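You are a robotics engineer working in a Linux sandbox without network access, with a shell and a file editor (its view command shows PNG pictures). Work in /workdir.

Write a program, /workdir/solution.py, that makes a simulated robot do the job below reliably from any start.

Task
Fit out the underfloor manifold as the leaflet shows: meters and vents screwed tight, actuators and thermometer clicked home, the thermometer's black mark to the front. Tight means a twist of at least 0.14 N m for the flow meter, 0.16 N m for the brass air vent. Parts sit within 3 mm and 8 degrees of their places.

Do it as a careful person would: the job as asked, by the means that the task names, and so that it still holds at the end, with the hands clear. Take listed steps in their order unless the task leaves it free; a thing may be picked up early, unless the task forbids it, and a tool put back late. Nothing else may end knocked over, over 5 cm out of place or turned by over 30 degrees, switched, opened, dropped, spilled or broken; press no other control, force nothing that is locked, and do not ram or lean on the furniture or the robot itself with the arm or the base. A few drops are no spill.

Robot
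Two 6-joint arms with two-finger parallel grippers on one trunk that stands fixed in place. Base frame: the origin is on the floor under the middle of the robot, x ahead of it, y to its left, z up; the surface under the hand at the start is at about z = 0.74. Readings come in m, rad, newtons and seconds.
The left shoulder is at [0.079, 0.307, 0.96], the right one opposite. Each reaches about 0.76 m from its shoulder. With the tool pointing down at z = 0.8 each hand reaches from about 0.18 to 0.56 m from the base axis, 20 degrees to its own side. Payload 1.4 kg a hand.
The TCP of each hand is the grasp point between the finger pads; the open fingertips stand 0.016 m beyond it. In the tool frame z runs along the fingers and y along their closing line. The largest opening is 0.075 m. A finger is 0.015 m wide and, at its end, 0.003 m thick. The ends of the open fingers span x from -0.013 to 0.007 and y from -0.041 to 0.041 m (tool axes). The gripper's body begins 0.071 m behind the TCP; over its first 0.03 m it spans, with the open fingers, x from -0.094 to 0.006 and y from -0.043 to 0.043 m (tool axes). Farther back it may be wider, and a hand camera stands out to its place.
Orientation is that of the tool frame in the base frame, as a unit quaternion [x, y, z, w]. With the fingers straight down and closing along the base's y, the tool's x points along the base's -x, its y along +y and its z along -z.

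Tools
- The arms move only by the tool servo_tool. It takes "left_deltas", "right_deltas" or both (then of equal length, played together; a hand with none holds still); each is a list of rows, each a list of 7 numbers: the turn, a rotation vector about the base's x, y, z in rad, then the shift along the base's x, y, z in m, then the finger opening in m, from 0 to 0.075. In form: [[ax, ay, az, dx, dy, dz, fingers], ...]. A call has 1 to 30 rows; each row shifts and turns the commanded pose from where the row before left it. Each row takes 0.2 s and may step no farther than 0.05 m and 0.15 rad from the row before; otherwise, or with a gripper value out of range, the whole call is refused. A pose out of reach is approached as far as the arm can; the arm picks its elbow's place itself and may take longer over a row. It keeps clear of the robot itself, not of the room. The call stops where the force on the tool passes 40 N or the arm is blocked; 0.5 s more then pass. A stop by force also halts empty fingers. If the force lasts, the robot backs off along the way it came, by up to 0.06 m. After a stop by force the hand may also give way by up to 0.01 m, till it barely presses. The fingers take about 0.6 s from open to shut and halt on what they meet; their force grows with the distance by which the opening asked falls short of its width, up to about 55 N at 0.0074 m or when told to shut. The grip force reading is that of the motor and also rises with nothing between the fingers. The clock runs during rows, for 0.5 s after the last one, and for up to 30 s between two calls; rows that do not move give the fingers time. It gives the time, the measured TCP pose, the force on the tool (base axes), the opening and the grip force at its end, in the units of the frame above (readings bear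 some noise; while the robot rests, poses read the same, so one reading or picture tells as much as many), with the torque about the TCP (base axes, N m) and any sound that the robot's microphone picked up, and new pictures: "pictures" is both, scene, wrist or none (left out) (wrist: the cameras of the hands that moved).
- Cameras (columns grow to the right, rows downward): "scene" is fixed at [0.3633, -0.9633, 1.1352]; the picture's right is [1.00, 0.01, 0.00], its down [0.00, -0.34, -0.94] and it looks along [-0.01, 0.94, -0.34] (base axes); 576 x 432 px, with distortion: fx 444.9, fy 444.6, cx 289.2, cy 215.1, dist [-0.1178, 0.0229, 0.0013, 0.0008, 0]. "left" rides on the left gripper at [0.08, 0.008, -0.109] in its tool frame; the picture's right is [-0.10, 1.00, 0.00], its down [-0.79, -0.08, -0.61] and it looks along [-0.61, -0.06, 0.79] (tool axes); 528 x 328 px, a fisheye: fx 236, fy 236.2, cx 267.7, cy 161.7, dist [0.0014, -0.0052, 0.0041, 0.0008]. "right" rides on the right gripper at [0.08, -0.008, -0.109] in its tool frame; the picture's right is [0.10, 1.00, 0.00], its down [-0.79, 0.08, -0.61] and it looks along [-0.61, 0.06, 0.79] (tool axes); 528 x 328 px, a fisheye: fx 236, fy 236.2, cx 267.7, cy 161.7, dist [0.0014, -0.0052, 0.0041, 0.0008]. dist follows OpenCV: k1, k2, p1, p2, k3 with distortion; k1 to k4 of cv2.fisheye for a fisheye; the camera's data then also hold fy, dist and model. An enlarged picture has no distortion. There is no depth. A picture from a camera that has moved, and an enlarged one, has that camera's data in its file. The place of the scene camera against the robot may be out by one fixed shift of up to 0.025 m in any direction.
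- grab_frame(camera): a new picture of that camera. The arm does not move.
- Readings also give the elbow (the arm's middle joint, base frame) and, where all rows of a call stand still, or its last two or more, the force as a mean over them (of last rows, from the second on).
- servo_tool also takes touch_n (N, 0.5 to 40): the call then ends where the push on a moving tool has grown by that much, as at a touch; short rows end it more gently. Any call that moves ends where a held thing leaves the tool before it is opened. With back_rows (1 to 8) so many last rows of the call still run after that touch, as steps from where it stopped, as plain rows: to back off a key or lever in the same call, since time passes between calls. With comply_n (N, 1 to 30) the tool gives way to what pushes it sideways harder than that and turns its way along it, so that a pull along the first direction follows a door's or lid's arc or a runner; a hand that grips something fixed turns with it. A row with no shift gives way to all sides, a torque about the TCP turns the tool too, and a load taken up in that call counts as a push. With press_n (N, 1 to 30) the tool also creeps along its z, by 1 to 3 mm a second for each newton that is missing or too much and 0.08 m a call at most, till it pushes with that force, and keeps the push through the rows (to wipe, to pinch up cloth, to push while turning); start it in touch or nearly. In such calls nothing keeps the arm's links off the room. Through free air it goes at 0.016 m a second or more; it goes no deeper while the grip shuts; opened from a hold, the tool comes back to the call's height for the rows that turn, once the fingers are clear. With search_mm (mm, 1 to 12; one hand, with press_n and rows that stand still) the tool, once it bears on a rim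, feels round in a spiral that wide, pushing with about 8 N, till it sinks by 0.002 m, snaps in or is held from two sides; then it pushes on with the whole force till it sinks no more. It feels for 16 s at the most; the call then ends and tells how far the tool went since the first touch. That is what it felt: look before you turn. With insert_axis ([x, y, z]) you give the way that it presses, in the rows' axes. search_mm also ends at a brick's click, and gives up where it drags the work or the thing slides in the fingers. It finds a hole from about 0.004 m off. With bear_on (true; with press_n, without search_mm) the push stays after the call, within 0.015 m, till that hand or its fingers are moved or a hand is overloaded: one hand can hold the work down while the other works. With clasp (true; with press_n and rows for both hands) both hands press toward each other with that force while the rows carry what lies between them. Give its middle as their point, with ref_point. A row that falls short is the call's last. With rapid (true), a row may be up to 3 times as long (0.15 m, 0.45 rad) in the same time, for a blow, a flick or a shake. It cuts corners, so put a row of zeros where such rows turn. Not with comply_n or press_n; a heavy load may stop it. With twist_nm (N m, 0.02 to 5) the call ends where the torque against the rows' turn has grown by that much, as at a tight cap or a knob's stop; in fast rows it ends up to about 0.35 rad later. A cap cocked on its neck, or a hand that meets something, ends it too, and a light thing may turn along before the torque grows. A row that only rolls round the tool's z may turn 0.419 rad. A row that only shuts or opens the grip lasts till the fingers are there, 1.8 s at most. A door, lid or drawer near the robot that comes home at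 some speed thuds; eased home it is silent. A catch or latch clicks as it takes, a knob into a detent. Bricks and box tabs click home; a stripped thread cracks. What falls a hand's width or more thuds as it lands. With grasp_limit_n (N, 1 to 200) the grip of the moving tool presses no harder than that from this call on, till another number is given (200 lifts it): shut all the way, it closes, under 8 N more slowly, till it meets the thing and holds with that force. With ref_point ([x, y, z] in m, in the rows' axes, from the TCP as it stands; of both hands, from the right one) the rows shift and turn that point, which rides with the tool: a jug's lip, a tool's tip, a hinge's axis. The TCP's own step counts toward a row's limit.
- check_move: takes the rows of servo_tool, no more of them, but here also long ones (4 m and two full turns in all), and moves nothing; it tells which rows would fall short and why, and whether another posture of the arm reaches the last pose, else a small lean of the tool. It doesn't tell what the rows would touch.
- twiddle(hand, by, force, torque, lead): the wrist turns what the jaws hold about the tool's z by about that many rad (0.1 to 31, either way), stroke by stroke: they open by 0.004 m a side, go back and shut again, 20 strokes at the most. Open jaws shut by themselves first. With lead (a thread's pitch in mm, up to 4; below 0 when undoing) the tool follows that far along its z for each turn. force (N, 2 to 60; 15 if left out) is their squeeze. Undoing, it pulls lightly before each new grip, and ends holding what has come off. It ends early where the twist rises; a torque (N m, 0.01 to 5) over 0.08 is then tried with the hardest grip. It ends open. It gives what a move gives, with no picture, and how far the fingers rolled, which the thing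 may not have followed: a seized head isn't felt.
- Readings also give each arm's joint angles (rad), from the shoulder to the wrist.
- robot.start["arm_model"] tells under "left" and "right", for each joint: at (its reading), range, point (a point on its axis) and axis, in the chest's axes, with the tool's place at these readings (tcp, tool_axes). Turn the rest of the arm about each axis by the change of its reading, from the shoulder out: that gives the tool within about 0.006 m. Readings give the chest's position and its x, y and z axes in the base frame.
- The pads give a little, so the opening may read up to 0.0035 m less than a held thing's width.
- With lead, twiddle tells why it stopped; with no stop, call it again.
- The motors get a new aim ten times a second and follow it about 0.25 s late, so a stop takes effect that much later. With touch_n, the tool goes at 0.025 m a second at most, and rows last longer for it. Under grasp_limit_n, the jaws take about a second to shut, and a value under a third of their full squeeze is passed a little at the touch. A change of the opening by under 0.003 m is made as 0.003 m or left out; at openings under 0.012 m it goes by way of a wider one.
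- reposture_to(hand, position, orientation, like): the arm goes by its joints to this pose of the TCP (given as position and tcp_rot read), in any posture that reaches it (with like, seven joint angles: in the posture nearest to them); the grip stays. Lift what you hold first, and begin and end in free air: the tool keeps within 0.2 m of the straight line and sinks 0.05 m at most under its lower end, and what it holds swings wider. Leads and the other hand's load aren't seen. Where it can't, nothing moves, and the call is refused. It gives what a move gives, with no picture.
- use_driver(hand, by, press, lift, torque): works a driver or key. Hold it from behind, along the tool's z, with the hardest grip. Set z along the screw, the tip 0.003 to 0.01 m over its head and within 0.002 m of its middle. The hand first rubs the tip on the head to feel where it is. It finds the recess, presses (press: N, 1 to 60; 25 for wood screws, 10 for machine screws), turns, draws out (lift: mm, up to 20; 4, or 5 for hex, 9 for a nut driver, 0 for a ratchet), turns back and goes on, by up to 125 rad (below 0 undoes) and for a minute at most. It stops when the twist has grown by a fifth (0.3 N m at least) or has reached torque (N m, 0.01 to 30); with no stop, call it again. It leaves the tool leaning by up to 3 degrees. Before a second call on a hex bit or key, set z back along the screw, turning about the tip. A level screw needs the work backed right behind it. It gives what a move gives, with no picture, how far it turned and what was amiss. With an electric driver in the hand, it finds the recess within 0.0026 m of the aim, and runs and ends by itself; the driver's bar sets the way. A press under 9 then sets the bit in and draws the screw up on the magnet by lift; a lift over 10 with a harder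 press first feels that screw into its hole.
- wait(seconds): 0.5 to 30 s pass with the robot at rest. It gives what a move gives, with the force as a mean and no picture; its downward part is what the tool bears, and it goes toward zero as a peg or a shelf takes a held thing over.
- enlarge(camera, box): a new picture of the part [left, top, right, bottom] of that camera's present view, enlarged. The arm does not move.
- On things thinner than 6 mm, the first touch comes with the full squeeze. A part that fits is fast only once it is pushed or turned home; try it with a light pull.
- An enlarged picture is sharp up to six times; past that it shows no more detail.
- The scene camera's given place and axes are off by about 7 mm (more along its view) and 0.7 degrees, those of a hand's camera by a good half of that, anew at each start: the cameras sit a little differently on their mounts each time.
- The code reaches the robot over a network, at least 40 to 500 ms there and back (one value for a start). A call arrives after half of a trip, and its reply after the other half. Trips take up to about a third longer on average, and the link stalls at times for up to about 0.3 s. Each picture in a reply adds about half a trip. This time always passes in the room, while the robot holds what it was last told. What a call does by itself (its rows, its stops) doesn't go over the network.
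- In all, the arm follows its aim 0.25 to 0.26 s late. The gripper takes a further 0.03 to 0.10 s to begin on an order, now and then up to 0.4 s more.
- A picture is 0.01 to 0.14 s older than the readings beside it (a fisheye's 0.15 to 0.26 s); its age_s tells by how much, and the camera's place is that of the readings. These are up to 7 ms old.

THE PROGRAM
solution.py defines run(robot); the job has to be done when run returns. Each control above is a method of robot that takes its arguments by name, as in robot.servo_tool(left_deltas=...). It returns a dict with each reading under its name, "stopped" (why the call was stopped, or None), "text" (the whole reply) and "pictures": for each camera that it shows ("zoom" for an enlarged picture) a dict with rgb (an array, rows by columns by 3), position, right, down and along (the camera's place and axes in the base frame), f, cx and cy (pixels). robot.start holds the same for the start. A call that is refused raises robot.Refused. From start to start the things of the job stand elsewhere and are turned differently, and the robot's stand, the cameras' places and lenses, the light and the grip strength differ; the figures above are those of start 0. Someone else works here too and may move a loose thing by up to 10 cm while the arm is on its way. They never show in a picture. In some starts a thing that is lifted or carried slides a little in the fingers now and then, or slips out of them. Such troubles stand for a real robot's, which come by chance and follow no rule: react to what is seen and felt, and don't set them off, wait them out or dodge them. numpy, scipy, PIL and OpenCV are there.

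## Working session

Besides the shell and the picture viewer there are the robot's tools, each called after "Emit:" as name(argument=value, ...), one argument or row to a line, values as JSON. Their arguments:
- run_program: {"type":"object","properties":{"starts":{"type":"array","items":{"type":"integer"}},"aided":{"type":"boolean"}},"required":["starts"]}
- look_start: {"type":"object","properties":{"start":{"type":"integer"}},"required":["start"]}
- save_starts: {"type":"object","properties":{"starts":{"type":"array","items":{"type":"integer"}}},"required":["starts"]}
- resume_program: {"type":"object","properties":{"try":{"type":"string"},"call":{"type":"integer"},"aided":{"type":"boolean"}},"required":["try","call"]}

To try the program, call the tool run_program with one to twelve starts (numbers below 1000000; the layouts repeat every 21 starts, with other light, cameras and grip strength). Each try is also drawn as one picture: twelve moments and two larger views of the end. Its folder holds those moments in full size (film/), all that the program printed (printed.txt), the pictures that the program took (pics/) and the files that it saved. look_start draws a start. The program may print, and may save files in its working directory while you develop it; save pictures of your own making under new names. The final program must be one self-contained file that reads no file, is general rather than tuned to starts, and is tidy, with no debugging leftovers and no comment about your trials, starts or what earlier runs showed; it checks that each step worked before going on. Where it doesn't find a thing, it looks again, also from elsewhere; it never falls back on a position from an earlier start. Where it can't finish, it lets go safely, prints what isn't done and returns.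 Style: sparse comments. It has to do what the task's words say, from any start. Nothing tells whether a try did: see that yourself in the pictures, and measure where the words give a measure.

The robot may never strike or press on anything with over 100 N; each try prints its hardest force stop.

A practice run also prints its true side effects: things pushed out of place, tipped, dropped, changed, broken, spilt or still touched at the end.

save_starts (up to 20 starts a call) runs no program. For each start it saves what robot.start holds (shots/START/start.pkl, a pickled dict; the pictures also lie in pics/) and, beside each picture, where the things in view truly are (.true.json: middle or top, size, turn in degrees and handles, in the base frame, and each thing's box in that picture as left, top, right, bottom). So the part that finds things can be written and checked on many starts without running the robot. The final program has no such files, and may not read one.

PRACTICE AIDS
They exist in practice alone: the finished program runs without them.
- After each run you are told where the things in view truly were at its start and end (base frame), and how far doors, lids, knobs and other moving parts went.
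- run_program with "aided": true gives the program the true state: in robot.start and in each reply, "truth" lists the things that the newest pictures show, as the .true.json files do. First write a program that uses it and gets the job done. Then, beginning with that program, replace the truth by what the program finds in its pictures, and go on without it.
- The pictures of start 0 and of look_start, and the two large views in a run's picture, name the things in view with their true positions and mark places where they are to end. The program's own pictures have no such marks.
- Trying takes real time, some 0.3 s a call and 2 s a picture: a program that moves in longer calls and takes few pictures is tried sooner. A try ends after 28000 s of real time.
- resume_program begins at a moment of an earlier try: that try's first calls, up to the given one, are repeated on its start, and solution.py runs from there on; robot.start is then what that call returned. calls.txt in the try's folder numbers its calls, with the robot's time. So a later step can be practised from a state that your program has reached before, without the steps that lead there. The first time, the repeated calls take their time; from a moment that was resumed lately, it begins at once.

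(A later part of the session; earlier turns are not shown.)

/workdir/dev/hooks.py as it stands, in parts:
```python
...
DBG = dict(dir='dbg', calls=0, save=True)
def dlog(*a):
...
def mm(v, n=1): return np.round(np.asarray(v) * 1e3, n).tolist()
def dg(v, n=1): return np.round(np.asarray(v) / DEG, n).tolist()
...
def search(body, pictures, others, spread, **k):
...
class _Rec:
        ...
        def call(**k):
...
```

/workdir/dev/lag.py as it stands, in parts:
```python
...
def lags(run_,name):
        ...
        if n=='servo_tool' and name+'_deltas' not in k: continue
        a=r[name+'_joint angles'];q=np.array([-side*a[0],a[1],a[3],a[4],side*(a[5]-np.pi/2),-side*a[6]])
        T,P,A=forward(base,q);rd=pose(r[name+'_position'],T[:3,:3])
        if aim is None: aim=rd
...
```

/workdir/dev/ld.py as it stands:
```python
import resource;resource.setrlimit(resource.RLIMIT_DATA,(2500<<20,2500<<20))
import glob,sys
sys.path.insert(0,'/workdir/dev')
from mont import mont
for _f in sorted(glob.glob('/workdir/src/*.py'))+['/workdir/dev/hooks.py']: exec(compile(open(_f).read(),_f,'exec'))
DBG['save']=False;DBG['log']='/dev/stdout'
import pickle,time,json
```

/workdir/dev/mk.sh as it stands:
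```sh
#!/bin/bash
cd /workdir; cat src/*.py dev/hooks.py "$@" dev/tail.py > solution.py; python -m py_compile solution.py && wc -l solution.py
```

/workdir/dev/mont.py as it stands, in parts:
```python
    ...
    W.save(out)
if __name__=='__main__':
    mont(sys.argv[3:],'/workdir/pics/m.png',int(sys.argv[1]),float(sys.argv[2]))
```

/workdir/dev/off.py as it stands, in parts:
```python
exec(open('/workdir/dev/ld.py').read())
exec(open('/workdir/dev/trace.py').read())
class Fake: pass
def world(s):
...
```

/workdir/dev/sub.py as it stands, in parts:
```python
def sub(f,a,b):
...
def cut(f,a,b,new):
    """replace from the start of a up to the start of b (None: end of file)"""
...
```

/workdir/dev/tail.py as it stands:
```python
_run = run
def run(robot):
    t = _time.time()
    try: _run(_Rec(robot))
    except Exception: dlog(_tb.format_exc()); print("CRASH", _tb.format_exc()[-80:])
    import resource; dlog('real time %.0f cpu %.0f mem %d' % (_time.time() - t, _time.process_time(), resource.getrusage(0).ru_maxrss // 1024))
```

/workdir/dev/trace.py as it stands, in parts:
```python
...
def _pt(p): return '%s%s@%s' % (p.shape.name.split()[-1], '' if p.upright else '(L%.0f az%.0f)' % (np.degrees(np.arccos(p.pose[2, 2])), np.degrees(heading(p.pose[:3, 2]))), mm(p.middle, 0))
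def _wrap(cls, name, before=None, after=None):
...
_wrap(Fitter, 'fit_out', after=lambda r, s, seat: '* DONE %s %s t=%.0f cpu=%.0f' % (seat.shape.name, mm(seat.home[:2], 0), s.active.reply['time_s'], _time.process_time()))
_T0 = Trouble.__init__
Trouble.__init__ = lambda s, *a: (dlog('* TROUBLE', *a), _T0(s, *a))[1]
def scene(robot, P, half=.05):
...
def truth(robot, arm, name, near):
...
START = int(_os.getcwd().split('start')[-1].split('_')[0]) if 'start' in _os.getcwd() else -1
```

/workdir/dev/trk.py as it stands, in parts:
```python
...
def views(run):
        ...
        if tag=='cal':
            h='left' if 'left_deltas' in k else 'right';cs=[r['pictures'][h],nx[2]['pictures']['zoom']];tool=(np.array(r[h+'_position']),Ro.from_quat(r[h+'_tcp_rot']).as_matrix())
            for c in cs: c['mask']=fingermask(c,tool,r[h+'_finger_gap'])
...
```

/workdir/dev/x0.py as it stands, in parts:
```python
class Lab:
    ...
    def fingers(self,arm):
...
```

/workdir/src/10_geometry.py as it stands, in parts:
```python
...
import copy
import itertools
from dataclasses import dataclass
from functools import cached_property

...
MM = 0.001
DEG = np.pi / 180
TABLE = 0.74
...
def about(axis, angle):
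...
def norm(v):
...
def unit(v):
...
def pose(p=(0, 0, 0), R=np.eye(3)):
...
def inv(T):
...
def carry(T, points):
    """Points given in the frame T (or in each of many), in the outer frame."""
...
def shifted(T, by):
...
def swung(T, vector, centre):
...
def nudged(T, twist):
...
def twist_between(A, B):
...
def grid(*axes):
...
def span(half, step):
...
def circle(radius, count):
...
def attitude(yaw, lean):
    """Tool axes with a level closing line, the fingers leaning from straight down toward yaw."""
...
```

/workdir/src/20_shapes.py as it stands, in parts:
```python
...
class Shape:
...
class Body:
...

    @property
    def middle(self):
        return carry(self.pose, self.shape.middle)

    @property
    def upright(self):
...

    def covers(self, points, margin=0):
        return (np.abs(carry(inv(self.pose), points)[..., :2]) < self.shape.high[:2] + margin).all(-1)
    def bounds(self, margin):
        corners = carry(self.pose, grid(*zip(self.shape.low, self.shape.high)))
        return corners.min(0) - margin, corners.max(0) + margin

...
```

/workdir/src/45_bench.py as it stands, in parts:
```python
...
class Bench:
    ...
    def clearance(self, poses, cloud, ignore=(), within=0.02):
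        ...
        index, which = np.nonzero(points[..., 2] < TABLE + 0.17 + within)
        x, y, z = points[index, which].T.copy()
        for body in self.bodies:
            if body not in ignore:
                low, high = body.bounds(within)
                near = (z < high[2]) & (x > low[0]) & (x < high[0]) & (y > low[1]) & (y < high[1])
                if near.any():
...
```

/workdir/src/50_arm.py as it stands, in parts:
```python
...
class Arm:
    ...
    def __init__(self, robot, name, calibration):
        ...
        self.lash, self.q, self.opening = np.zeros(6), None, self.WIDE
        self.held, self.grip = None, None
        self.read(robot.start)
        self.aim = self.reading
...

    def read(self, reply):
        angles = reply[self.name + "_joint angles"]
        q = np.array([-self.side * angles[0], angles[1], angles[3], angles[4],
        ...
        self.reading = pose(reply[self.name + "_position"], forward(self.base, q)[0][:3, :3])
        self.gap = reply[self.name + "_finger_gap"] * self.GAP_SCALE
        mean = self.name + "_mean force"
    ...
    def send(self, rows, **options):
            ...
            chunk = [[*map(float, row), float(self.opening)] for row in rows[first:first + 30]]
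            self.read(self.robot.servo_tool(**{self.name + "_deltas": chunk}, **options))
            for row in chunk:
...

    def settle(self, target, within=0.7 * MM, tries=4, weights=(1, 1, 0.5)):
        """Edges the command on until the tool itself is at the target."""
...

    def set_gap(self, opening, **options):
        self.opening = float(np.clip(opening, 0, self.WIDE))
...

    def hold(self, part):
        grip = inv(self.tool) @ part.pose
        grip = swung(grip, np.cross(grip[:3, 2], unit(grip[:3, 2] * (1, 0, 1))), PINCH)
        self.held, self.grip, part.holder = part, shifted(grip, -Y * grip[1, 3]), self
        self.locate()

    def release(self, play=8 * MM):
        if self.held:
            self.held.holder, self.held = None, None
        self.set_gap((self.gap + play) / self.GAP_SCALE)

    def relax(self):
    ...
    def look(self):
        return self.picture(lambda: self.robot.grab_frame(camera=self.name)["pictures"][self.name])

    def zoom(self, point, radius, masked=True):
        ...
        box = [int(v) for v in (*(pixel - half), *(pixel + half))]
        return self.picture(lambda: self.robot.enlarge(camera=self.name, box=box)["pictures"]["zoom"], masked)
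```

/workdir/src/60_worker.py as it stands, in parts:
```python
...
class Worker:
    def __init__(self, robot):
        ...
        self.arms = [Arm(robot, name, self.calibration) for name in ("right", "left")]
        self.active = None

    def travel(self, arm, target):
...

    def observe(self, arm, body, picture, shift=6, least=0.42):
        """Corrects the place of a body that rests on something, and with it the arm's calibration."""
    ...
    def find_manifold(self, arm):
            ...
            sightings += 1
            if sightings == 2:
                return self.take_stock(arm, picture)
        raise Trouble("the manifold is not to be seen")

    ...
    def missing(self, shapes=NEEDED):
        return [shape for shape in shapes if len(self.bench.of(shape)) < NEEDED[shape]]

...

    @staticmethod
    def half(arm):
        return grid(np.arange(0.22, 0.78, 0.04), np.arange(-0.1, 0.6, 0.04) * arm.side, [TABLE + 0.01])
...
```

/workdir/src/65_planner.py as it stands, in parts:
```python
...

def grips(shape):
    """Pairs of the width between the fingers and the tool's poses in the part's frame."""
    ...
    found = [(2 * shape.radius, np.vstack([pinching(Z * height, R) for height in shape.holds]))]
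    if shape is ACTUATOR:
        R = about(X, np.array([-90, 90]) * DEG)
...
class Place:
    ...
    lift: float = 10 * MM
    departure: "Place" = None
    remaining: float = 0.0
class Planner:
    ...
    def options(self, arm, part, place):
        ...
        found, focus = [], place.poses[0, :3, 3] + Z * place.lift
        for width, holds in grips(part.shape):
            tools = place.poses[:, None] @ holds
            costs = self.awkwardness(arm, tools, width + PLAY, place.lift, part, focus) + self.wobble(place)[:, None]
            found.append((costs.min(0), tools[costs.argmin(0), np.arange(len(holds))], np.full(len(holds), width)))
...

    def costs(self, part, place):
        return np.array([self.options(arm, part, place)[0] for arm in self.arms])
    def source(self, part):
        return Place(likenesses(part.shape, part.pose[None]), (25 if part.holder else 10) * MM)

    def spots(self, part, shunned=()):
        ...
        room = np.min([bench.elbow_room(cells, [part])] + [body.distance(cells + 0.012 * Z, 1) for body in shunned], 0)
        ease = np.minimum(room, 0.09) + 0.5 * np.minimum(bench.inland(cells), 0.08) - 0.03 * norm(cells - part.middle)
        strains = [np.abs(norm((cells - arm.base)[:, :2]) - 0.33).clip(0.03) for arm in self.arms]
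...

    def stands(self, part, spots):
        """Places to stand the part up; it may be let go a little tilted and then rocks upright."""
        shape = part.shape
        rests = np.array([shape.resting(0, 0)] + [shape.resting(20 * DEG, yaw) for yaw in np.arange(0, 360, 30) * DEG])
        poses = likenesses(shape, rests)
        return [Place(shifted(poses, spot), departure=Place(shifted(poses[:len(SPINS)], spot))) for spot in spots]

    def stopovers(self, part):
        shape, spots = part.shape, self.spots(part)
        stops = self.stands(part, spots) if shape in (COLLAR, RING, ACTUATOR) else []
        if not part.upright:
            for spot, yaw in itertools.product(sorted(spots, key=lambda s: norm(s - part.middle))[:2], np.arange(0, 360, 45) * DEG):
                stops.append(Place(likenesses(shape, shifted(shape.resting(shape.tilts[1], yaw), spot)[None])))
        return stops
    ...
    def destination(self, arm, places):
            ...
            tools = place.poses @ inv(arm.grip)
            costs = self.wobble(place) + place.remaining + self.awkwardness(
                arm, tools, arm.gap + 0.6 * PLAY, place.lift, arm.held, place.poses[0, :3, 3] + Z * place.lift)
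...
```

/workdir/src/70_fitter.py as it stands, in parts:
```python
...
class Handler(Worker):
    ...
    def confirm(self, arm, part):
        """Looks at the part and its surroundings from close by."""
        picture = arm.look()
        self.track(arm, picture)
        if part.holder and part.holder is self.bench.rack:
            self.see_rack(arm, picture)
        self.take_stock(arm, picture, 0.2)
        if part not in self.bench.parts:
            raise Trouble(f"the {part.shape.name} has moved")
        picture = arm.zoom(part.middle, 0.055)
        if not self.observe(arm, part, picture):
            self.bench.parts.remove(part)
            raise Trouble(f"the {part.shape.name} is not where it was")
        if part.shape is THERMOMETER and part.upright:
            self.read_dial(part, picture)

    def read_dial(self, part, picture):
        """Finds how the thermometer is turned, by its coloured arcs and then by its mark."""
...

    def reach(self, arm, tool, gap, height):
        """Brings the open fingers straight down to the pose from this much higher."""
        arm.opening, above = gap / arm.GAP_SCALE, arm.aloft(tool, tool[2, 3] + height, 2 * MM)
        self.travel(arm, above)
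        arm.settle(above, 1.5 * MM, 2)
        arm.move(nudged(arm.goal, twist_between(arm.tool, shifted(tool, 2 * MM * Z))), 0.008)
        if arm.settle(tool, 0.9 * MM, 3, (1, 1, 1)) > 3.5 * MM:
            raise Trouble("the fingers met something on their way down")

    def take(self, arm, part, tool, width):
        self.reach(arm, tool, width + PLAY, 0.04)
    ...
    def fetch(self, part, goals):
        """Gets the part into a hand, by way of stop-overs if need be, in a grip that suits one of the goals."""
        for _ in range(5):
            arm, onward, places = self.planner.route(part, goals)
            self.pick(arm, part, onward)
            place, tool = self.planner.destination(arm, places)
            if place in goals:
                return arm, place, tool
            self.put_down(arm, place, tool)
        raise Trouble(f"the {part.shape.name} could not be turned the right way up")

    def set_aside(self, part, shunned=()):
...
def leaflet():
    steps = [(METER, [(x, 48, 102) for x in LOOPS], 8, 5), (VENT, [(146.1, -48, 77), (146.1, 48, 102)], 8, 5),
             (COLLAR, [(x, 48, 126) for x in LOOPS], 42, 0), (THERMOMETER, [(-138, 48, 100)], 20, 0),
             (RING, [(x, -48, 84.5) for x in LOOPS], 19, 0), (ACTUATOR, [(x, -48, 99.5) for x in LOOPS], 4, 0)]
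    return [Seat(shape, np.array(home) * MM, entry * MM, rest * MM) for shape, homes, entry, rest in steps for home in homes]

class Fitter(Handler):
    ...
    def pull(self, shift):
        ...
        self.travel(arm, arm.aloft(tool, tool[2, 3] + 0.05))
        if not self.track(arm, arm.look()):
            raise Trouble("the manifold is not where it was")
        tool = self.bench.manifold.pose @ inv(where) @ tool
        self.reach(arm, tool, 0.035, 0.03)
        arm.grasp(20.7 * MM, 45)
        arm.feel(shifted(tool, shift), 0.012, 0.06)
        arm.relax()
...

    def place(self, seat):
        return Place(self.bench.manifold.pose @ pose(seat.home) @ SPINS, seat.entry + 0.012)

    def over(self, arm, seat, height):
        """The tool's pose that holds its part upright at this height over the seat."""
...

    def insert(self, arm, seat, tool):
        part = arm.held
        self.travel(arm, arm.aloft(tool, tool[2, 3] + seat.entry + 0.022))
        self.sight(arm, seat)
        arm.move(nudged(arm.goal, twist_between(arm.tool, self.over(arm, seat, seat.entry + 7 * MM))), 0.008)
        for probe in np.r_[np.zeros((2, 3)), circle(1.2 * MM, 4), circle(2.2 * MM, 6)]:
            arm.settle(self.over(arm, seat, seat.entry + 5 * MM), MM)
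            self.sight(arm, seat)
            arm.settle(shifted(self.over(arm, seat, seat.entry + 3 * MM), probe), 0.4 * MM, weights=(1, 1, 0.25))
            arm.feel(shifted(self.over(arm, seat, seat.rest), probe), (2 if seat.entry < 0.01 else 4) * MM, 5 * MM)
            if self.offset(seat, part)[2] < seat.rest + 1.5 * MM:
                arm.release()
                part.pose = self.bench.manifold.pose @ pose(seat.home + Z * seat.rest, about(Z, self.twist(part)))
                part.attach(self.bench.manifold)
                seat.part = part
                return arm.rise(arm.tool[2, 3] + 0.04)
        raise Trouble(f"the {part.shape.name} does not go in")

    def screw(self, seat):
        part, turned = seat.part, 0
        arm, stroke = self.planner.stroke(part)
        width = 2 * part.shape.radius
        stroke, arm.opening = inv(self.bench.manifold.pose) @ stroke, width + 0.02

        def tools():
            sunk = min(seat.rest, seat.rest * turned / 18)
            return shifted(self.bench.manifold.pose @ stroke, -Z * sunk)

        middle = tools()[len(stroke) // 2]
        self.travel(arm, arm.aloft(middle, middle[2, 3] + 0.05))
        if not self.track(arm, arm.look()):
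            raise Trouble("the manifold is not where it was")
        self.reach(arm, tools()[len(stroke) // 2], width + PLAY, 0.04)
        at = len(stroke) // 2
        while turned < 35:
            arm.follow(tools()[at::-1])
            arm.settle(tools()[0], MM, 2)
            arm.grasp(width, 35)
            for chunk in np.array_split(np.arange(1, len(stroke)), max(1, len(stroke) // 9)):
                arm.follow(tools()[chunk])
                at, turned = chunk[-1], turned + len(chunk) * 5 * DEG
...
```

```bash
cd /workdir && python - <<'EOF'
exec(open('/workdir/dev/sub.py').read())
# arm
cut('50_arm','    def settle(self','    def set_gap(self','''    def feel(self, target, step, lead=6 * MM, way=-Z, until=lambda: False):
        """Goes along `way` to the target in even steps, steering by where the tool or the foot of its load really is.

        It gives up where the command has run ahead of the tool by `lead`, and returns the distance that is left.
        """
        point = self.grip[:3, 3] if self.held else PINCH
        for _ in range(50):
            off, turn = carry(target, point) - carry(self.tool, point), twist_between(self.tool, target)[:3]
            left = off @ way
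            if left < 0.15 * step or (self.aim - self.reading)[:3, 3] @ way > lead or until():
                break
            turn *= 0.6 * max(0, 1 - 0.7 * DEG / (norm(turn) + 1e-9))
            shift = 0.6 * (off - left * way) + way * min(left + 0.1 * step, step) - np.cross(turn, self.tool[:3, :3] @ point)
            if not self.send([np.r_[turn, shift] / 2] * 2):
                break
        return (carry(target, point) - carry(self.tool, point)) @ way

''')
cut('50_arm','    def hold(self','    def release(self','''    def hold(self, part):
        """Notes the part as held, squared up between the fingers."""
        grip = inv(self.tool) @ part.pose
        endwise = abs(grip[1, 2]) > 0.7
        grip = swung(grip, np.cross(grip[:3, 2], unit(grip[:3, 2] * (Y if endwise else 1 - Y))), PINCH)
        if not endwise and part.shape is not THERMOMETER:
            grip[:3, 0], grip[:3, 1] = np.cross(Y, grip[:3, 2]), Y
        self.held, self.grip, part.holder = part, shifted(grip, -Y * carry(grip, part.shape.middle)), self
        self.locate()

''')
sub('50_arm','''        self.held, self.grip = None, None
        self.read''','''        self.held, self.grip, self.clicks = None, None, 0
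        self.read''')
sub('50_arm','''    def read(self, reply):
''','''    def call(self, name, **arguments):
        try:
            reply = getattr(self.robot, name)(**arguments)
        except self.robot.Refused as refusal:
            raise Trouble(f"the robot refused: {refusal}")
        self.clicks += bool(re.search("heard:.*(snap|click)", reply["text"]))
        return reply

    def read(self, reply):
''')
sub('10_geo','import itertools\n','import itertools\nimport re\n')
sub('50_arm','self.robot.servo_tool(**{','self.call("servo_tool", **{')
sub('50_arm','self.robot.grab_frame(camera','self.call("grab_frame", camera')
sub('50_arm','self.robot.enlarge(camera','self.call("enlarge", camera')
# bench
sub('bench','''        x, y, z = points[index, which].T.copy()
        for body in self.bodies:
            if body not in ignore:
                low, high = body.bounds(within)
''','''        x, y, z = lower = points[index, which].T.copy()
        first, last = lower.min(1, initial=9), lower.max(1, initial=-9)
        for body in self.bodies:
            low, high = body.bounds(within)
            if body not in ignore and (low < last).all() and (high > first).all():
''')
sub('20_shapes','''        corners = carry(self.pose, grid(*zip(self.shape.low, self.shape.high)))
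        return corners.min(0) - margin, corners.max(0) + margin''','''        half = np.abs(self.pose[:3, :3]) @ (self.shape.high - self.shape.middle) + margin
        return self.middle - half, self.middle + half''')
sub('20_shapes','''    def covers(self''','''    @property
    def keyed(self):
        return self.shape is THERMOMETER and self.upright

    def covers(self''')
# planner
cut('planner','def grips(shape)','    if shape is ACTUATOR:','''def grips(part):
    """Pairs of the width between the fingers and the tool's poses in the part's frame."""
    shape, R = part.shape, attitude(0, np.arange(-135, 136, 7.5) * DEG)
    holds = np.vstack([pinching(Z * height, R) for height in shape.holds])
    found = [(2 * shape.radius, np.vstack(SPINS[:, None] @ holds) if part.keyed else holds)]
''')
sub('planner','''        return Place(likenesses(part.shape, part.pose[None]), (25 if part.holder else 10) * MM)''',
'''        poses = part.pose[None]
        return Place(poses if part.keyed else likenesses(part.shape, poses), (25 if part.holder else 10) * MM)''')
cut('planner','    def stands(self','        if not part.upright:\n            for spot','''    def stands(self, part, spots):
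        """Places to stand the part up. One that lay may be let go a little tilted, and then rocks upright."""
        poses = SPINS
        if not part.upright:
            tilted = SPINS @ part.shape.resting(20 * DEG, 0)
            poses = np.r_[SPINS, tilted, tilted @ SPINS[12]]
        risk = 0 if part.shape in (COLLAR, RING, ACTUATOR) else 15
        return [Place(shifted(poses, spot), risk=risk + 25 * (1 - poses[:, 2, 2]), departure=Place(shifted(SPINS, spot))) for spot in spots]

    def stopovers(self, part):
        shape, spots = part.shape, self.spots(part)
        stops = self.stands(part, spots)
''')
cut('planner','    @staticmethod\n    def wobble','    def costs(self','')
sub('planner','self.wobble(place)[:, None]','np.c_[place.risk]')
sub('planner','self.wobble(place) + place.remaining','place.risk + place.remaining')
sub('planner','''    departure: "Place" = None''','''    risk: np.ndarray = 0.0
    departure: "Place" = None''')
sub('planner','0.5 * np.minimum(bench.inland(cells), 0.08)','0.5 * np.minimum(bench.inland(cells), 0.1)')
# worker
sub('worker','''        return [shape for shape in shapes if len(self.bench.of(shape)) < NEEDED[shape]]''',
'''        return [shape for shape in shapes if sum(part.mishaps < 3 for part in self.bench.of(shape)) < NEEDED[shape]]''')
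sub('worker','''        self.active = None
''','''        self.active, self.disoriented = None, False
''')
sub('worker','''    def observe(self''','''    def orient(self, arm):
        self.disoriented = not self.track(arm, arm.look())
        if self.disoriented:
            raise Trouble("the manifold is not where it was")

    def observe(self''')
sub('worker','''            if sightings == 2:
''','''            if sightings == 2:
                self.disoriented = False
''')
# handler
cut('fitter','    def reach(self','    def take(self','''    def reach(self, arm, tool, gap, height):
        """Brings the open fingers straight down to the pose from this much higher."""
        arm.opening = gap / arm.GAP_SCALE
        self.travel(arm, arm.aloft(tool, tool[2, 3] + height, 2 * MM))
        arm.feel(shifted(tool, 4 * MM * Z), 0.01, 8 * MM)
        if arm.feel(tool, 4 * MM) > 2.5 * MM:
            raise Trouble("the fingers met something on their way down")

''')
sub('fitter','''        if part.shape is THERMOMETER and part.upright:
            self.read_dial(part, picture)

''','''        if part.keyed:
            self.read_dial(part, picture)

''')
sub('fitter','''if part.shape is THERMOMETER and part.upright:''','if part.keyed:')
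sub('fitter','''        picture = arm.look()
        self.track(arm, picture)
        self.see_grip(arm, arm.zoom(part.middle, 0.05))
        tool = tool @ grip @ inv(arm.grip)
        arm.move(shifted(tool, 5 * MM * Z), 0.008)
''','''        picture = arm.look()
        self.track(arm, picture)
        self.take_stock(arm, picture, 0.15)
        if self.bench.elbow_room(self.bench.floor(part.middle[None]), [part]) < 0.03:
            raise Trouble("something has been put on the free spot")
        self.see_grip(arm, arm.zoom(part.middle, 0.05))
        tool = tool @ grip @ inv(arm.grip)
        arm.feel(shifted(tool, 4 * MM * Z), 0.01, 8 * MM)
''')
cut('fitter','''        for _ in range(5):
            arm, onward''','            place, tool = self.planner.destination','''        for _ in range(5):
            if part.holder in self.arms:
                arm, places = part.holder, goals + [replace(stop, remaining=20) for stop in self.planner.stopovers(part)]
            else:
                part.mishaps += 1
                arm, onward, places = self.planner.route(part, goals)
                self.pick(arm, part, onward)
                part.mishaps = 0
''')
sub('10_geo','import dataclass\n','import dataclass, replace\n')
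cut('fitter','''    steps = [(METER''','    return [Seat(','''    steps = [(METER, [(x, 48, 102) for x in LOOPS], 8, 5), (VENT, [(146.1, -48, 77), (146.1, 48, 102)], 8, 5),
             (COLLAR, [(x, 48, 126) for x in LOOPS], 42, 0), (THERMOMETER, [(-138, 48, 105)], 15, 1),
             (RING, [(x, -48, 83) for x in LOOPS], 20.5, 0), (ACTUATOR, [(x, -48, 100.2) for x in LOOPS], 3, 1)]
''')
sub('fitter','''        if not self.track(arm, arm.look()):
            raise Trouble("the manifold is not where it was")
        tool = self.bench''','''        self.orient(arm)
        tool = self.bench''')
sub('fitter','arm.feel(shifted(tool, shift), 0.012, 0.06)','arm.feel(shifted(tool, shift), 0.012, 0.06, unit(shift))')
sub('fitter','''        if not self.track(arm, arm.look()):
            raise Trouble("the manifold is not where it should be")
''','''        self.orient(arm)

    def gather(self):
        """Brings out what lies behind the manifold while that is still low."""
        where = inv(self.bench.manifold.pose)
        while behind := [p for p in self.bench.loose if carry(where, p.middle)[1] > 0.06 and abs(carry(where, p.middle)[0]) < 0.23]:
            self.set_aside(behind[0])
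''')
cut('fitter','    def place(self','    def over(self','''    def place(self, seat, part):
        return Place(self.bench.manifold.pose @ pose(seat.home) @ SPINS[:1 if part.keyed else None], seat.entry + 0.016)

''')
sub('fitter','''            if not self.track(arm, arm.look()):
                raise Trouble("the manifold is not where it was")
            arm.restate(picture)
''','''            self.orient(arm)
            arm.restate(picture)
''')
cut('fitter','    def insert(self',None,'''    def insert(self, arm, seat, tool):
        part, step = arm.held, 2.5 * MM
        self.travel(arm, arm.aloft(tool, tool[2, 3] + seat.entry + 0.022))
        for probe in np.r_[np.zeros((3, 3)), circle(1.2 * MM, 4), circle(2.2 * MM, 6)]:
            self.sight(arm, seat)
            arm.move(nudged(arm.goal, twist_between(arm.tool, self.over(arm, seat, seat.entry + 0.016))), 0.008)
            arm.feel(shifted(self.over(arm, seat, seat.entry + 7 * MM), probe), 3 * MM)
            self.sight(arm, seat)
            target = shifted(self.over(arm, seat, seat.rest), probe)
            if arm.feel(shifted(target, Z * max(0, seat.entry - seat.rest - 6 * MM)), step) < 1.5 * MM:
                arm.feel(target, 4 * MM)
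            if self.offset(seat, part)[2] < seat.rest + 1.5 * MM:
                arm.release()
                seat.part = part
                return arm.rise(arm.tool[2, 3] + 0.04)
            arm.relax()
        raise Trouble(f"the {part.shape.name} does not go in")

    def inspect(self, arm, seat, low, high):
        """Checks that the part stands square in its seat, between these heights over its home."""
        bench, part = self.bench, seat.part
        part.holder, picture = None, arm.zoom(part.middle, 0.075)
        if not self.track(arm, picture):
            self.orient(arm)
            arm.restate(picture)
        part.pose = bench.manifold.pose @ pose(seat.home + Z * (low + high) / 2, about(Z, self.twist(part)))
        result = search(part, [picture], bench.bodies, leeway((2, 2, 0), (1, 1, 3)))
        if result.score < 0.4:
            seat.part = None
            bench.parts.remove(part)
            raise Trouble(f"the {part.shape.name} has not stayed in its seat")
        part.pose = result.pose
        if part.keyed:
            self.read_dial(part, picture)
        off = self.offset(seat, part)
        if not low < off[2] < high or norm(off[:2]) > 3 * MM or part.pose[2, 2] < np.cos(6 * DEG) or part.keyed and abs(self.twist(part)) > 5 * DEG:
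            seat.part = None
            raise Trouble(f"the {part.shape.name} does not sit right")
        part.pose = bench.manifold.pose @ pose(seat.home + Z * (low + high) / 2, about(Z, self.twist(part)))
        part.attach(bench.manifold)

    def screw(self, seat):
        part, manifold = seat.part, self.bench.manifold
        arm, stroke = self.planner.stroke(part)
        width, at, turned = 2 * part.shape.radius, len(stroke) // 2, 0
        stroke, arm.opening = inv(manifold.pose) @ stroke, width + 0.02

        def tools():
            return shifted(manifold.pose @ stroke, -Z * seat.rest * min(1, turned / 18))

        self.travel(arm, arm.aloft(tools()[at], tools()[at, 2, 3] + 0.05))
        self.orient(arm)
        self.reach(arm, tools()[at], width + PLAY, 0.04)
        while turned < 35:
            arm.follow(tools()[at::-1])
            arm.grasp(width, 35)
            for chunk in np.array_split(np.arange(1, len(stroke)), max(1, len(stroke) // 9)):
                arm.follow(tools()[chunk])
                at, turned = chunk[-1], turned + len(chunk) * 5 * DEG
                if arm.torque[2] > 0.25:
                    arm.release(PLAY)
                    arm.relax()
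                    arm.rise(arm.tool[2, 3] + 0.05)
                    return self.inspect(arm, seat, -2 * MM, 2 * MM)
            arm.release(0.8 * PLAY)
        raise Trouble(f"the {part.shape.name} does not come tight")

    def clicked(self):
        return any(arm.clicks for arm in self.arms)

    def press(self, seat):
        """Pushes on the part's top with the fingertips until it clicks."""
        part, tip = seat.part, np.array([5, 0, 16]) * MM
        _, arm, tool = self.planner.handle(carry(part.pose, Z * (part.shape.height + 9 * MM)), 8 * MM, part=part)
        arm.opening = 0.06
        self.travel(arm, shifted(tool, 0.025 * Z))
        self.orient(arm)
        tool = shifted(tool, carry(part.pose, Z * part.shape.height) - carry(tool, tip))
        arm.set_gap(8 * MM)
        arm.move(shifted(tool, 0.016 * Z))
        arm.feel(tool, 5 * MM)
        arm.feel(shifted(tool, -0.015 * Z), 2 * MM, 0.03, until=lambda: self.clicked() or arm.force[2] > 35)
        arm.relax()
        arm.opening = 0.06
        arm.rise(arm.tool[2, 3] + 0.03)
        self.inspect(arm, seat, -2 * MM, 2 * MM)
        if not self.clicked():
            raise Trouble(f"the {part.shape.name} has not clicked")

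    def spare(self, shape):
        """The parts of this kind that are still to be fitted; where none is known, it looks for them."""
        def known():
            return [part for part in self.bench.of(shape) if all(part is not seat.part for seat in self.seats)]

        if all(part.mishaps > 2 for part in known()):
            self.survey(8, [shape])
        if not known():
            self.bench.may_lie.add(shape)
            raise Trouble(f"no {shape.name} is to be found")
        return [part for part in known() if part.holder in self.arms] or known()

    def fit_out(self, seat):
        if not seat.part:
            parts = self.spare(seat.shape)
            goal = self.place(seat, parts[0])
            arm, _, tool = self.fetch(self.easiest(parts, goal), [goal])
            for each in self.arms:
                each.clicks = 0
            self.insert(arm, seat, tool)
            self.inspect(arm, seat, seat.rest - 2.5 * MM, seat.rest + 2.5 * MM)
        if seat.shape in (METER, VENT):
            self.screw(seat)
        if seat.shape in (THERMOMETER, ACTUATOR) and not self.clicked():
            self.press(seat)
        seat.done = True

    def recover(self):
        """After trouble: gets the hand clear and looks at how things stand around it."""
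        arm, bench = self.active, self.bench
        spot = arm.tool[:3, 3] * (1, 1, 0) + Z * TABLE
        if arm.held and arm.gap < 5 * MM:
            bench.may_lie.add(arm.held.shape)
            bench.parts.remove(arm.held)
            arm.held = None
        if not arm.held and arm.opening == 0:
            arm.release(PLAY)
        arm.relax()
        arm.rise(min(arm.tool[2, 3] + 0.06, TABLE + 0.25))
        if self.disoriented:
            self.find_manifold(arm)
        if bench.manifold and self.missing():
            self.scan(arm, spot + grid(span(0.15, 0.03), span(0.15, 0.03), [0.01]), 3)

    def persist(self, step, *arguments):
        for attempt in range(10):
            try:
                if attempt:
                    self.recover()
                step(*arguments)
                return True
            except Trouble as trouble:
                print(f"Setback: {trouble}.")
        return False

    def work(self):
        if all(self.persist(step) for step in (self.look_round, self.draw_near, self.gather)):
            for seat in self.seats:
                if not self.persist(self.fit_out, seat):
                    break

    def withdraw(self):
        for arm in self.arms:
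            if arm.held:
                self.put_down(arm, *self.planner.destination(arm, self.planner.stopovers(arm.held)))
            self.park(arm)


def run(robot):
    fitter = Fitter(robot)
    fitter.work()
    fitter.persist(fitter.withdraw)
    left = [seat.shape.name for seat in fitter.seats if not seat.done]
    print("Not done: " + ", ".join(left) + "." if left else "The manifold is fitted out.")
''')
sub('dev/trace.py',"_T0 = Trouble","""_wrap(Fitter, 'press', before=lambda s, seat: '* press', after=lambda r, s, seat: '* pressed twist %s' % dg(s.twist(seat.part)))
_wrap(Handler, 'read_dial', after=lambda r, s, p, pic: '  dial %s' % dg(s.twist(p)))
_wrap(Fitter, 'look_round', after=lambda r, s: '* stock %s missing %s' % (' '.join(_pt(p) for p in s.bench.loose).replace('.0', '').replace(', ', ','), [m.name for m in s.missing()]))
_T0 = Trouble""")
EOF
cat > dev/e5.py <<'EOF'
_leaflet=leaflet
def leaflet():
    S=_leaflet();return [S[i] for i in {18:(10,4),11:(11,12,15,16),4:(0,6),12:(4,5)}[START]]
_fo=Fitter.fit_out
def _fo2(F,seat):
    _fo(F,seat);robot=F.active.robot;truth(robot,F.active,seat.shape.name,seat.part.middle);scene(robot,seat.part.middle)
Fitter.fit_out=_fo2
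_ea=Fitter.easiest
Fitter.easiest=lambda s,parts,goal=None:_ea(s,[p for p in parts if not p.upright] or parts,goal)
EOF
dev/mk.sh dev/trace.py dev/e5.py
cat > dev/v.sh <<'EOF'
#!/bin/bash
# v.sh RUN START [pattern] : short view of a dev log
cd /workdir; grep -E "${3:-\] \*|  ! |real time|Error}" runs/$1_start$2/dev.txt | sed 's/\.0\([],]\)/\1/g; s/, /,/g' | cut -c1-${4:-150}
EOF
chmod +x dev/v.sh
```

```text
2107 solution.py
```

Emit:
run_program(
  starts=[4,11,12,18],
  aided=true,
)

```text
start 4: the program ran to its end; ended at 95 s after 62 calls; force stops 0; side effects: none; picture: runs/012_start4/film.png
truly, at the start (base frame, m): underfloor manifold middle [0.502, 0.047, 0.8], turned -107.0 degrees; red locking collar middle [0.296, -0.041, 0.749], turned 143.0 degrees; red locking collar middle [0.304, 0.227, 0.749], turned -140.0 degrees; red locking collar middle [0.297, 0.105, 0.749], turned -174.0 degrees; red locking collar middle [0.439, -0.31, 0.749], turned 94.0 degrees; grey adapter ring middle [0.293, -0.112, 0.747], turned 65.0 degrees; grey adapter ring middle [0.283, 0.024, 0.747], turned -63.0 degrees; grey adapter ring middle [0.306, -0.364, 0.747], turned -78.0 degrees; grey adapter ring middle [0.455, -0.413, 0.747], turned 12.0 degrees; flow meter middle [0.396, 0.471, 0.787], turned -87.0 degrees; flow meter middle [0.456, 0.474, 0.787], turned -87.0 degrees; flow meter middle [0.399, 0.416, 0.787], turned -87.0 degrees; flow meter middle [0.459, 0.419, 0.787], turned -87.0 degrees; brass air vent middle [0.407, 0.358, 0.784], turned -87.0 degrees; brass air vent middle [0.476, 0.362, 0.784], turned -87.0 degrees; dial thermometer middle [0.538, 0.443, 0.761], turned -87.0 degrees
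truly, at the end (base frame, m): underfloor manifold middle [0.502, 0.047, 0.8], turned -107.0 degrees; red locking collar middle [0.296, -0.041, 0.749], turned 143.0 degrees; red locking collar middle [0.304, 0.227, 0.749], turned -140.0 degrees; red locking collar middle [0.297, 0.105, 0.749], turned -174.0 degrees; red locking collar middle [0.439, -0.31, 0.749], turned 94.0 degrees; grey adapter ring middle [0.293, -0.112, 0.747], turned 65.0 degrees; grey adapter ring middle [0.283, 0.024, 0.747], turned -63.0 degrees; grey adapter ring middle [0.306, -0.364, 0.747], turned -78.0 degrees; grey adapter ring middle [0.455, -0.413, 0.747], turned 12.0 degrees; flow meter middle [0.396, 0.471, 0.787], turned -87.0 degrees; flow meter middle [0.456, 0.474, 0.787], turned -87.0 degrees; flow meter middle [0.399, 0.416, 0.787], turned -87.0 degrees; flow meter middle [0.459, 0.419, 0.787], turned -87.0 degrees; brass air vent middle [0.407, 0.358, 0.784], turned -87.0 degrees; brass air vent middle [0.476, 0.362, 0.784], turned -87.0 degrees; dial thermometer middle [0.538, 0.443, 0.761], turned -87.0 degrees
CRASH              ^^^^^^^^^^
AttributeError: 'Shape' object has no attribute 'shape'

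start 11: the program ran to its end; ended at 55 s after 48 calls; force stops 0; side effects: none; picture: runs/012_start11/film.png
truly, at the start (base frame, m): underfloor manifold middle [0.549, 0.007, 0.8], turned -97.0 degrees; red locking collar middle [0.295, 0.024, 0.749], turned 129.0 degrees; red locking collar middle [0.292, 0.152, 0.749], turned -163.0 degrees; red locking collar middle [0.342, -0.051, 0.749], turned -63.0 degrees; red locking collar middle [0.347, 0.142, 0.749], turned -17.0 degrees; grey adapter ring middle [0.367, 0.012, 0.747], turned -45.0 degrees; grey adapter ring middle [0.389, -0.184, 0.747], turned 113.0 degrees; grey adapter ring middle [0.658, -0.445, 0.747], turned -158.0 degrees; grey adapter ring middle [0.309, -0.416, 0.747], turned 121.0 degrees; flow meter middle [0.41, 0.446, 0.787], turned -97.0 degrees; flow meter middle [0.469, 0.439, 0.787], turned -97.0 degrees; flow meter middle [0.403, 0.392, 0.787], turned -97.0 degrees; flow meter middle [0.463, 0.384, 0.787], turned -97.0 degrees; brass air vent middle [0.401, 0.333, 0.784], turned -97.0 degrees; brass air vent middle [0.47, 0.325, 0.784], turned -97.0 degrees; dial thermometer middle [0.544, 0.394, 0.761], turned -97.0 degrees
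truly, at the end (base frame, m): underfloor manifold middle [0.549, 0.007, 0.8], turned -97.0 degrees; red locking collar middle [0.295, 0.024, 0.749], turned 129.0 degrees; red locking collar middle [0.292, 0.152, 0.749], turned -163.0 degrees; red locking collar middle [0.342, -0.051, 0.749], turned -63.0 degrees; red locking collar middle [0.347, 0.142, 0.749], turned -17.0 degrees; grey adapter ring middle [0.367, 0.012, 0.747], turned -45.0 degrees; grey adapter ring middle [0.389, -0.184, 0.747], turned 113.0 degrees; grey adapter ring middle [0.658, -0.445, 0.747], turned -158.0 degrees; grey adapter ring middle [0.309, -0.416, 0.747], turned 121.0 degrees; flow meter middle [0.41, 0.446, 0.787], turned -97.0 degrees; flow meter middle [0.469, 0.439, 0.787], turned -97.0 degrees; flow meter middle [0.403, 0.392, 0.787], turned -97.0 degrees; flow meter middle [0.463, 0.384, 0.787], turned -97.0 degrees; brass air vent middle [0.401, 0.333, 0.784], turned -97.0 degrees; brass air vent middle [0.47, 0.325, 0.784], turned -97.0 degrees; dial thermometer middle [0.544, 0.394, 0.761], turned -97.0 degrees
CRASH              ^^^^^^^^^^
AttributeError: 'Shape' object has no attribute 'shape'

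start 12: the program ran to its end; ended at 62 s after 41 calls; force stops 0; side effects: none; picture: runs/012_start12/film.png
truly, at the start (base frame, m): underfloor manifold middle [0.537, 0.111, 0.8], turned -84.0 degrees; red locking collar middle [0.327, 0.255, 0.749], turned -33.0 degrees; red locking collar middle [0.346, 0.08, 0.749], turned 72.0 degrees; red locking collar middle [0.353, -0.271, 0.749], turned 92.0 degrees; red locking collar middle [0.281, 0.032, 0.749], turned -111.0 degrees; grey adapter ring middle [0.601, -0.268, 0.747], turned 153.0 degrees; grey adapter ring middle [0.461, -0.335, 0.747], turned -179.0 degrees; grey adapter ring middle [0.376, 0.191, 0.747], turned 91.0 degrees; grey adapter ring middle [0.349, -0.039, 0.747], turned 165.0 degrees; flow meter middle [0.411, 0.495, 0.787], turned -65.0 degrees; flow meter middle [0.465, 0.52, 0.787], turned -65.0 degrees; flow meter middle [0.434, 0.445, 0.787], turned -65.0 degrees; flow meter middle [0.489, 0.47, 0.787], turned -65.0 degrees; brass air vent middle [0.464, 0.394, 0.784], turned -65.0 degrees; brass air vent middle [0.527, 0.424, 0.784], turned -65.0 degrees; dial thermometer middle [0.553, 0.522, 0.761], turned -65.0 degrees
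truly, at the end (base frame, m): underfloor manifold middle [0.537, 0.111, 0.8], turned -84.0 degrees; red locking collar middle [0.327, 0.255, 0.749], turned -33.0 degrees; red locking collar middle [0.346, 0.08, 0.749], turned 72.0 degrees; red locking collar middle [0.353, -0.271, 0.749], turned 92.0 degrees; red locking collar middle [0.281, 0.032, 0.749], turned -111.0 degrees; grey adapter ring middle [0.601, -0.268, 0.747], turned 153.0 degrees; grey adapter ring middle [0.461, -0.335, 0.747], turned -179.0 degrees; grey adapter ring middle [0.376, 0.191, 0.747], turned 91.0 degrees; grey adapter ring middle [0.349, -0.039, 0.747], turned 165.0 degrees; flow meter middle [0.411, 0.495, 0.787], turned -65.0 degrees; flow meter middle [0.465, 0.52, 0.787], turned -65.0 degrees; flow meter middle [0.434, 0.445, 0.787], turned -65.0 degrees; flow meter middle [0.489, 0.47, 0.787], turned -65.0 degrees; brass air vent middle [0.464, 0.394, 0.784], turned -65.0 degrees; brass air vent middle [0.527, 0.424, 0.784], turned -65.0 degrees; dial thermometer middle [0.553, 0.522, 0.761], turned -65.0 degrees
CRASH              ^^^^^^^^^^
AttributeError: 'Shape' object has no attribute 'shape'

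start 18: the program ran to its end; ended at 72 s after 61 calls; force stops 0; side effects: none; picture: runs/012_start18/film.png
truly, at the start (base frame, m): underfloor manifold middle [0.417, 0.025, 0.8], turned -87.0 degrees; red locking collar middle [0.275, 0.329, 0.749], turned 1.0 degrees; red locking collar middle [0.608, 0.078, 0.749], turned -140.0 degrees; red locking collar middle [0.247, 0.053, 0.749], turned 49.0 degrees; red locking collar middle [0.266, 0.124, 0.749], turned -98.0 degrees; grey adapter ring middle [0.564, -0.395, 0.747], turned 42.0 degrees; grey adapter ring middle [0.718, -0.191, 0.747], turned -68.0 degrees; grey adapter ring middle [0.249, -0.193, 0.747], turned -119.0 degrees; grey adapter ring middle [0.643, -0.181, 0.747], turned -166.0 degrees; flow meter middle [0.344, 0.449, 0.787], turned -70.0 degrees; flow meter middle [0.401, 0.47, 0.787], turned -70.0 degrees; flow meter middle [0.363, 0.398, 0.787], turned -70.0 degrees; flow meter middle [0.42, 0.418, 0.787], turned -70.0 degrees; brass air vent middle [0.388, 0.345, 0.784], turned -70.0 degrees; brass air vent middle [0.454, 0.369, 0.784], turned -70.0 degrees; dial thermometer middle [0.488, 0.464, 0.761], turned -70.0 degrees
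truly, at the end (base frame, m): underfloor manifold middle [0.417, 0.025, 0.8], turned -87.0 degrees; red locking collar middle [0.275, 0.329, 0.749], turned 1.0 degrees; red locking collar middle [0.608, 0.078, 0.749], turned -140.0 degrees; red locking collar middle [0.247, 0.053, 0.749], turned 49.0 degrees; red locking collar middle [0.266, 0.124, 0.749], turned -98.0 degrees; grey adapter ring middle [0.564, -0.395, 0.747], turned 42.0 degrees; grey adapter ring middle [0.718, -0.191, 0.747], turned -68.0 degrees; grey adapter ring middle [0.249, -0.193, 0.747], turned -119.0 degrees; grey adapter ring middle [0.643, -0.181, 0.747], turned -166.0 degrees; flow meter middle [0.344, 0.449, 0.787], turned -70.0 degrees; flow meter middle [0.401, 0.47, 0.787], turned -70.0 degrees; flow meter middle [0.363, 0.398, 0.787], turned -70.0 degrees; flow meter middle [0.42, 0.418, 0.787], turned -70.0 degrees; brass air vent middle [0.388, 0.345, 0.784], turned -70.0 degrees; brass air vent middle [0.454, 0.369, 0.784], turned -70.0 degrees; dial thermometer middle [0.488, 0.464, 0.761], turned -70.0 degrees
CRASH              ^^^^^^^^^^
AttributeError: 'Shape' object has no attribute 'shape'
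```

```bash
cd /workdir && sed -i 's/in grips(part.shape)/in grips(part)/' src/65_planner.py && cat > dev/dry.py <<'EOF'
exec(open('/workdir/dev/off.py').read())
class Dry:
    class Refused(Exception): pass
    def __init__(s,F): s.F=F;s.aim={a.name:a.aim for a in F.arms};s.t=0;s.width=0;s.turned=0;s.mode=None;s.start=F.arms[0].robot.start
    def servo_tool(s,**k):
        DBG['calls']+=1
        a=s.F.arms['left_deltas' in k];n=a.name;rows=np.array(k[n+'_deltas']);assert len(rows)<=30 and norm(rows[:,:3]).max()<=.15 and norm(rows[:,3:6]).max()<=.05,rows
        for r in rows: s.aim[n]=nudged(s.aim[n],r[:6])
        s.t+=.2*len(rows)+.7;q,sp=inverse(a.base,s.aim[n]);g=rows[-1,6];r=dict(a.reply)
        if sp<0 or (q<JOINT_LOW).any() or (q>JOINT_HIGH).any(): dlog('* LIMIT',dg(q,0),mm(sp))
        if g==0 and s.mode=='screw': s.turned-=rows[:,2].sum()
        r.update({'time_s':s.t,'stopped':None,'text':'heard: snap' if s.mode=='press' else '',n+'_position':s.aim[n][:3,3],n+'_joint angles':[-a.side*q[0],q[1],0,q[2],q[3],a.side*q[4]+np.pi/2,-a.side*q[5]],
          n+'_finger_gap':g or s.width/1.043,n+'_torque':[0,0,.3 if s.turned>18 and g==0 else .03]});return r
    def pic(s,n):
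        a=s.F.arms[n=='left'];C=s.aim[n]@a.mount;return dict(a.lens,position=C[:3,3],right=C[:3,0],down=C[:3,1],along=C[:3,2])
    def grab_frame(s,camera): DBG['calls']+=1;s.t+=.4;return dict(text='',pictures={camera:s.pic(camera)})
    def enlarge(s,camera,box): DBG['calls']+=1;s.t+=.4;return dict(text='',pictures=dict(zoom=s.pic(camera)))
search=fit=lambda body,*a,**k:Fit(body.pose,.7,200,np.zeros((6,6)),np.zeros(6))
tint_scores=lambda b,p,o,poses,g:np.ones(poses.shape[:-2])
suspects=lambda *a:[]
Bench.chart=lambda *a:None
def _mode(name):
    f=getattr(Fitter,name)
    def g(s,seat):
        R=s.arms[0].robot;R.mode,R.turned=name,0
        try: return f(s,seat)
        finally: R.mode=None
    setattr(Fitter,name,g)
_mode('screw');_mode('press')
_g=Arm.grasp
Arm.grasp=lambda a,w,*f:(setattr(a.robot,'width',w),_g(a,w,*f))[1]
def dry(s,log='/tmp/dry.txt',edit=None):
    F=world(s);R=Dry(F);b=F.bench;rng=np.random.default_rng(s);DBG['log']=log;open(log,'w');DBG['calls']=0
    for sh in (ACTUATOR,COLLAR,RING):
        while len(b.of(sh))<4:
            p=np.array([rng.uniform(.35,.69),rng.uniform(-.4,-.15),TABLE])
            if b.elbow_room(p[None])[0]>.05: b.parts.append(Body(sh,shifted(sh.resting(93*DEG*(sh is ACTUATOR and rng.random()<.6),rng.uniform(0,7)),p)))
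    for a in F.arms: a.robot=R
    if edit: edit(F)
    t=time.time();F.work();F.persist(F.withdraw)
    print(s,'done',sum(x.done for x in F.seats),'sim %.0f calls %d cpu %.0f'%(R.t,DBG['calls'],time.time()-t),{k:open(log).read().count(k) for k in('put_down','TROUBLE','LIMIT')});return F
if __name__=='__main__':
    for s in sys.argv[1:]: dry(int(s),'/tmp/dry%s.txt'%s)
EOF
timeout 550 python dev/dry.py 11 2>&1 | tail; grep "\] \*" /tmp/dry11.txt | sed 's/\.0\([],]\)/\1/g; s/, /,/g' | cut -c1-130 | grep -v "DONE\|press" | tail -52
```

```text
11 done 19 sim 1873 calls 1132 cpu 66 {'put_down': 5, 'TROUBLE': 0, 'LIMIT': 0}
[70] * take ring@[367,12,748] r [365,10,762] az 45 lean 8 room 83
[79] * put_down r [398,-479,761] az -30 lean 8 room 99 -> ring@[400,-480,747]
[93] * take collar@[342,-51,749] r [340,-52,762] az 42 lean 8 room 101
[102] * put_down r [473,-404,761] az -15 lean 8 room 86 -> collar@[475,-405,749]
[116] * take ring@[389,-184,747] r [386,-185,761] az 23 lean 15 room 97
[125] * put_down r [322,-227,761] az 30 lean 15 room 64 -> ring@[325,-225,747]
[136] * pull [-120,40,0] from [549,7] -97.0
[160] * pulled [427.9,47.5] -97.0
[163] * take meter@[469,439,787] l [467,438,783] az 23 lean 7 room 79
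[172] * insert flow meter l [483,124,870] az -22 lean 8 room 40
[186] * stroke 230 deg l [486,122,876] az 92 lean 5 room 11
[242] * take meter@[410,446,787] l [408,445,783] az 23 lean 8 room 94
[251] * insert flow meter l [477,70,870] az -37 lean 8 room 23
[265] * stroke 155 deg l [477,67,876] az 36 lean 10 room 30
[326] * take meter@[403,392,787] l [400,391,782] az 8 lean 15 room 102
[335] * insert flow meter l [470,17,870] az -52 lean 15 room 32
[349] * stroke 130 deg r [474,9,874] az 107 lean 30 room 19
[413] * take meter@[463,384,787] l [458,384,782] az 8 lean 23 room 113
[422] * insert flow meter l [463,-37,870] az -52 lean 23 room 38
[436] * stroke 140 deg r [467,-43,875] az 118 lean 15 room 23
[499] * take vent@[401,334,784] l [397,333,801] az 8 lean 15 room 98
[508] * insert air vent l [360,-89,864] az -52 lean 15 room 41
[522] * stroke 230 deg r [364,-93,870] az 150 lean 5 room 12
[580] * take vent@[470,325,784] l [465,324,800] az 8 lean 30 room 98
[589] * insert air vent l [454,-99,888] az -52 lean 30 room 30
[603] * stroke 230 deg r [459,-105,895] az 141 lean 5 room 11
[661] * take collar@[295,495,749] l [293,492,761] az 60 lean 15 room 77
[670] * insert locking collar l [483,125,887] az -22 lean 15 room 60
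[698] * take collar@[292,152,749] l [292,155,761] az -88 lean 15 room 68
[707] * insert locking collar l [476,70,887] az -22 lean 15 room 49
[736] * take collar@[475,-405,749] r [471,-404,761] az -15 lean 22 room 120
[745] * insert locking collar r [469,12,887] az 38 lean 23 room 44
[773] * take collar@[295,-525,749] r [293,-522,761] az -60 lean 15 room 86
[782] * insert locking collar r [463,-42,887] az 38 lean 15 room 46
[811] * take thermometer@[544,394,760] l [543,393,782] az 38 lean 7 room 29
[820] * insert thermometer l [490,177,882] az 38 lean 8 room 38
[853] * take ring@[325,-225,747] r [322,-228,761] az 45 lean 22 room 53
[862] * insert adapter ring r [388,132,844] az 53 lean 23 room 30
[885] * take ring@[309,-416,747] r [307,-414,761] az -44 lean 15 room 64
[894] * insert adapter ring r [382,78,844] az 53 lean 15 room 42
[917] * take ring@[400,-480,748] r [398,-479,762] az -30 lean 7 room 99
[926] * insert adapter ring r [375,25,844] az 38 lean 8 room 53
[949] * take ring@[658,-445,747] r [652,-444,760] az -8 lean 38 room 38
[958] * insert adapter ring r [366,-34,842] az 53 lean 38 room 90
[981] * take actuator@[475,-272,766] r [471,-273,772] az 5 lean 23 room 115
[990] * insert actuator r [388,132,872] az 53 lean 23 room 22
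[1020] * take actuator@[578,-272,766] r [575,-272,780] az 10 lean 15 room 36
[1029] * insert actuator r [382,77,880] az 68 lean 15 room 30
[1059] * take actuator@[394,-275,765] r [390,-276,780] az 12 lean 15 room 92
[1068] * insert actuator r [376,23,880] az 68 lean 15 room 62
[1096] * take actuator@[374,-368,765] r [371,-367,780] az -6 lean 15 room 86
[1105] * insert actuator r [369,-32,880] az 68 lean 15 room 71
```

```bash
cd /workdir && dev/mk.sh dev/trace.py dev/e5.py
```

```text
2107 solution.py
```

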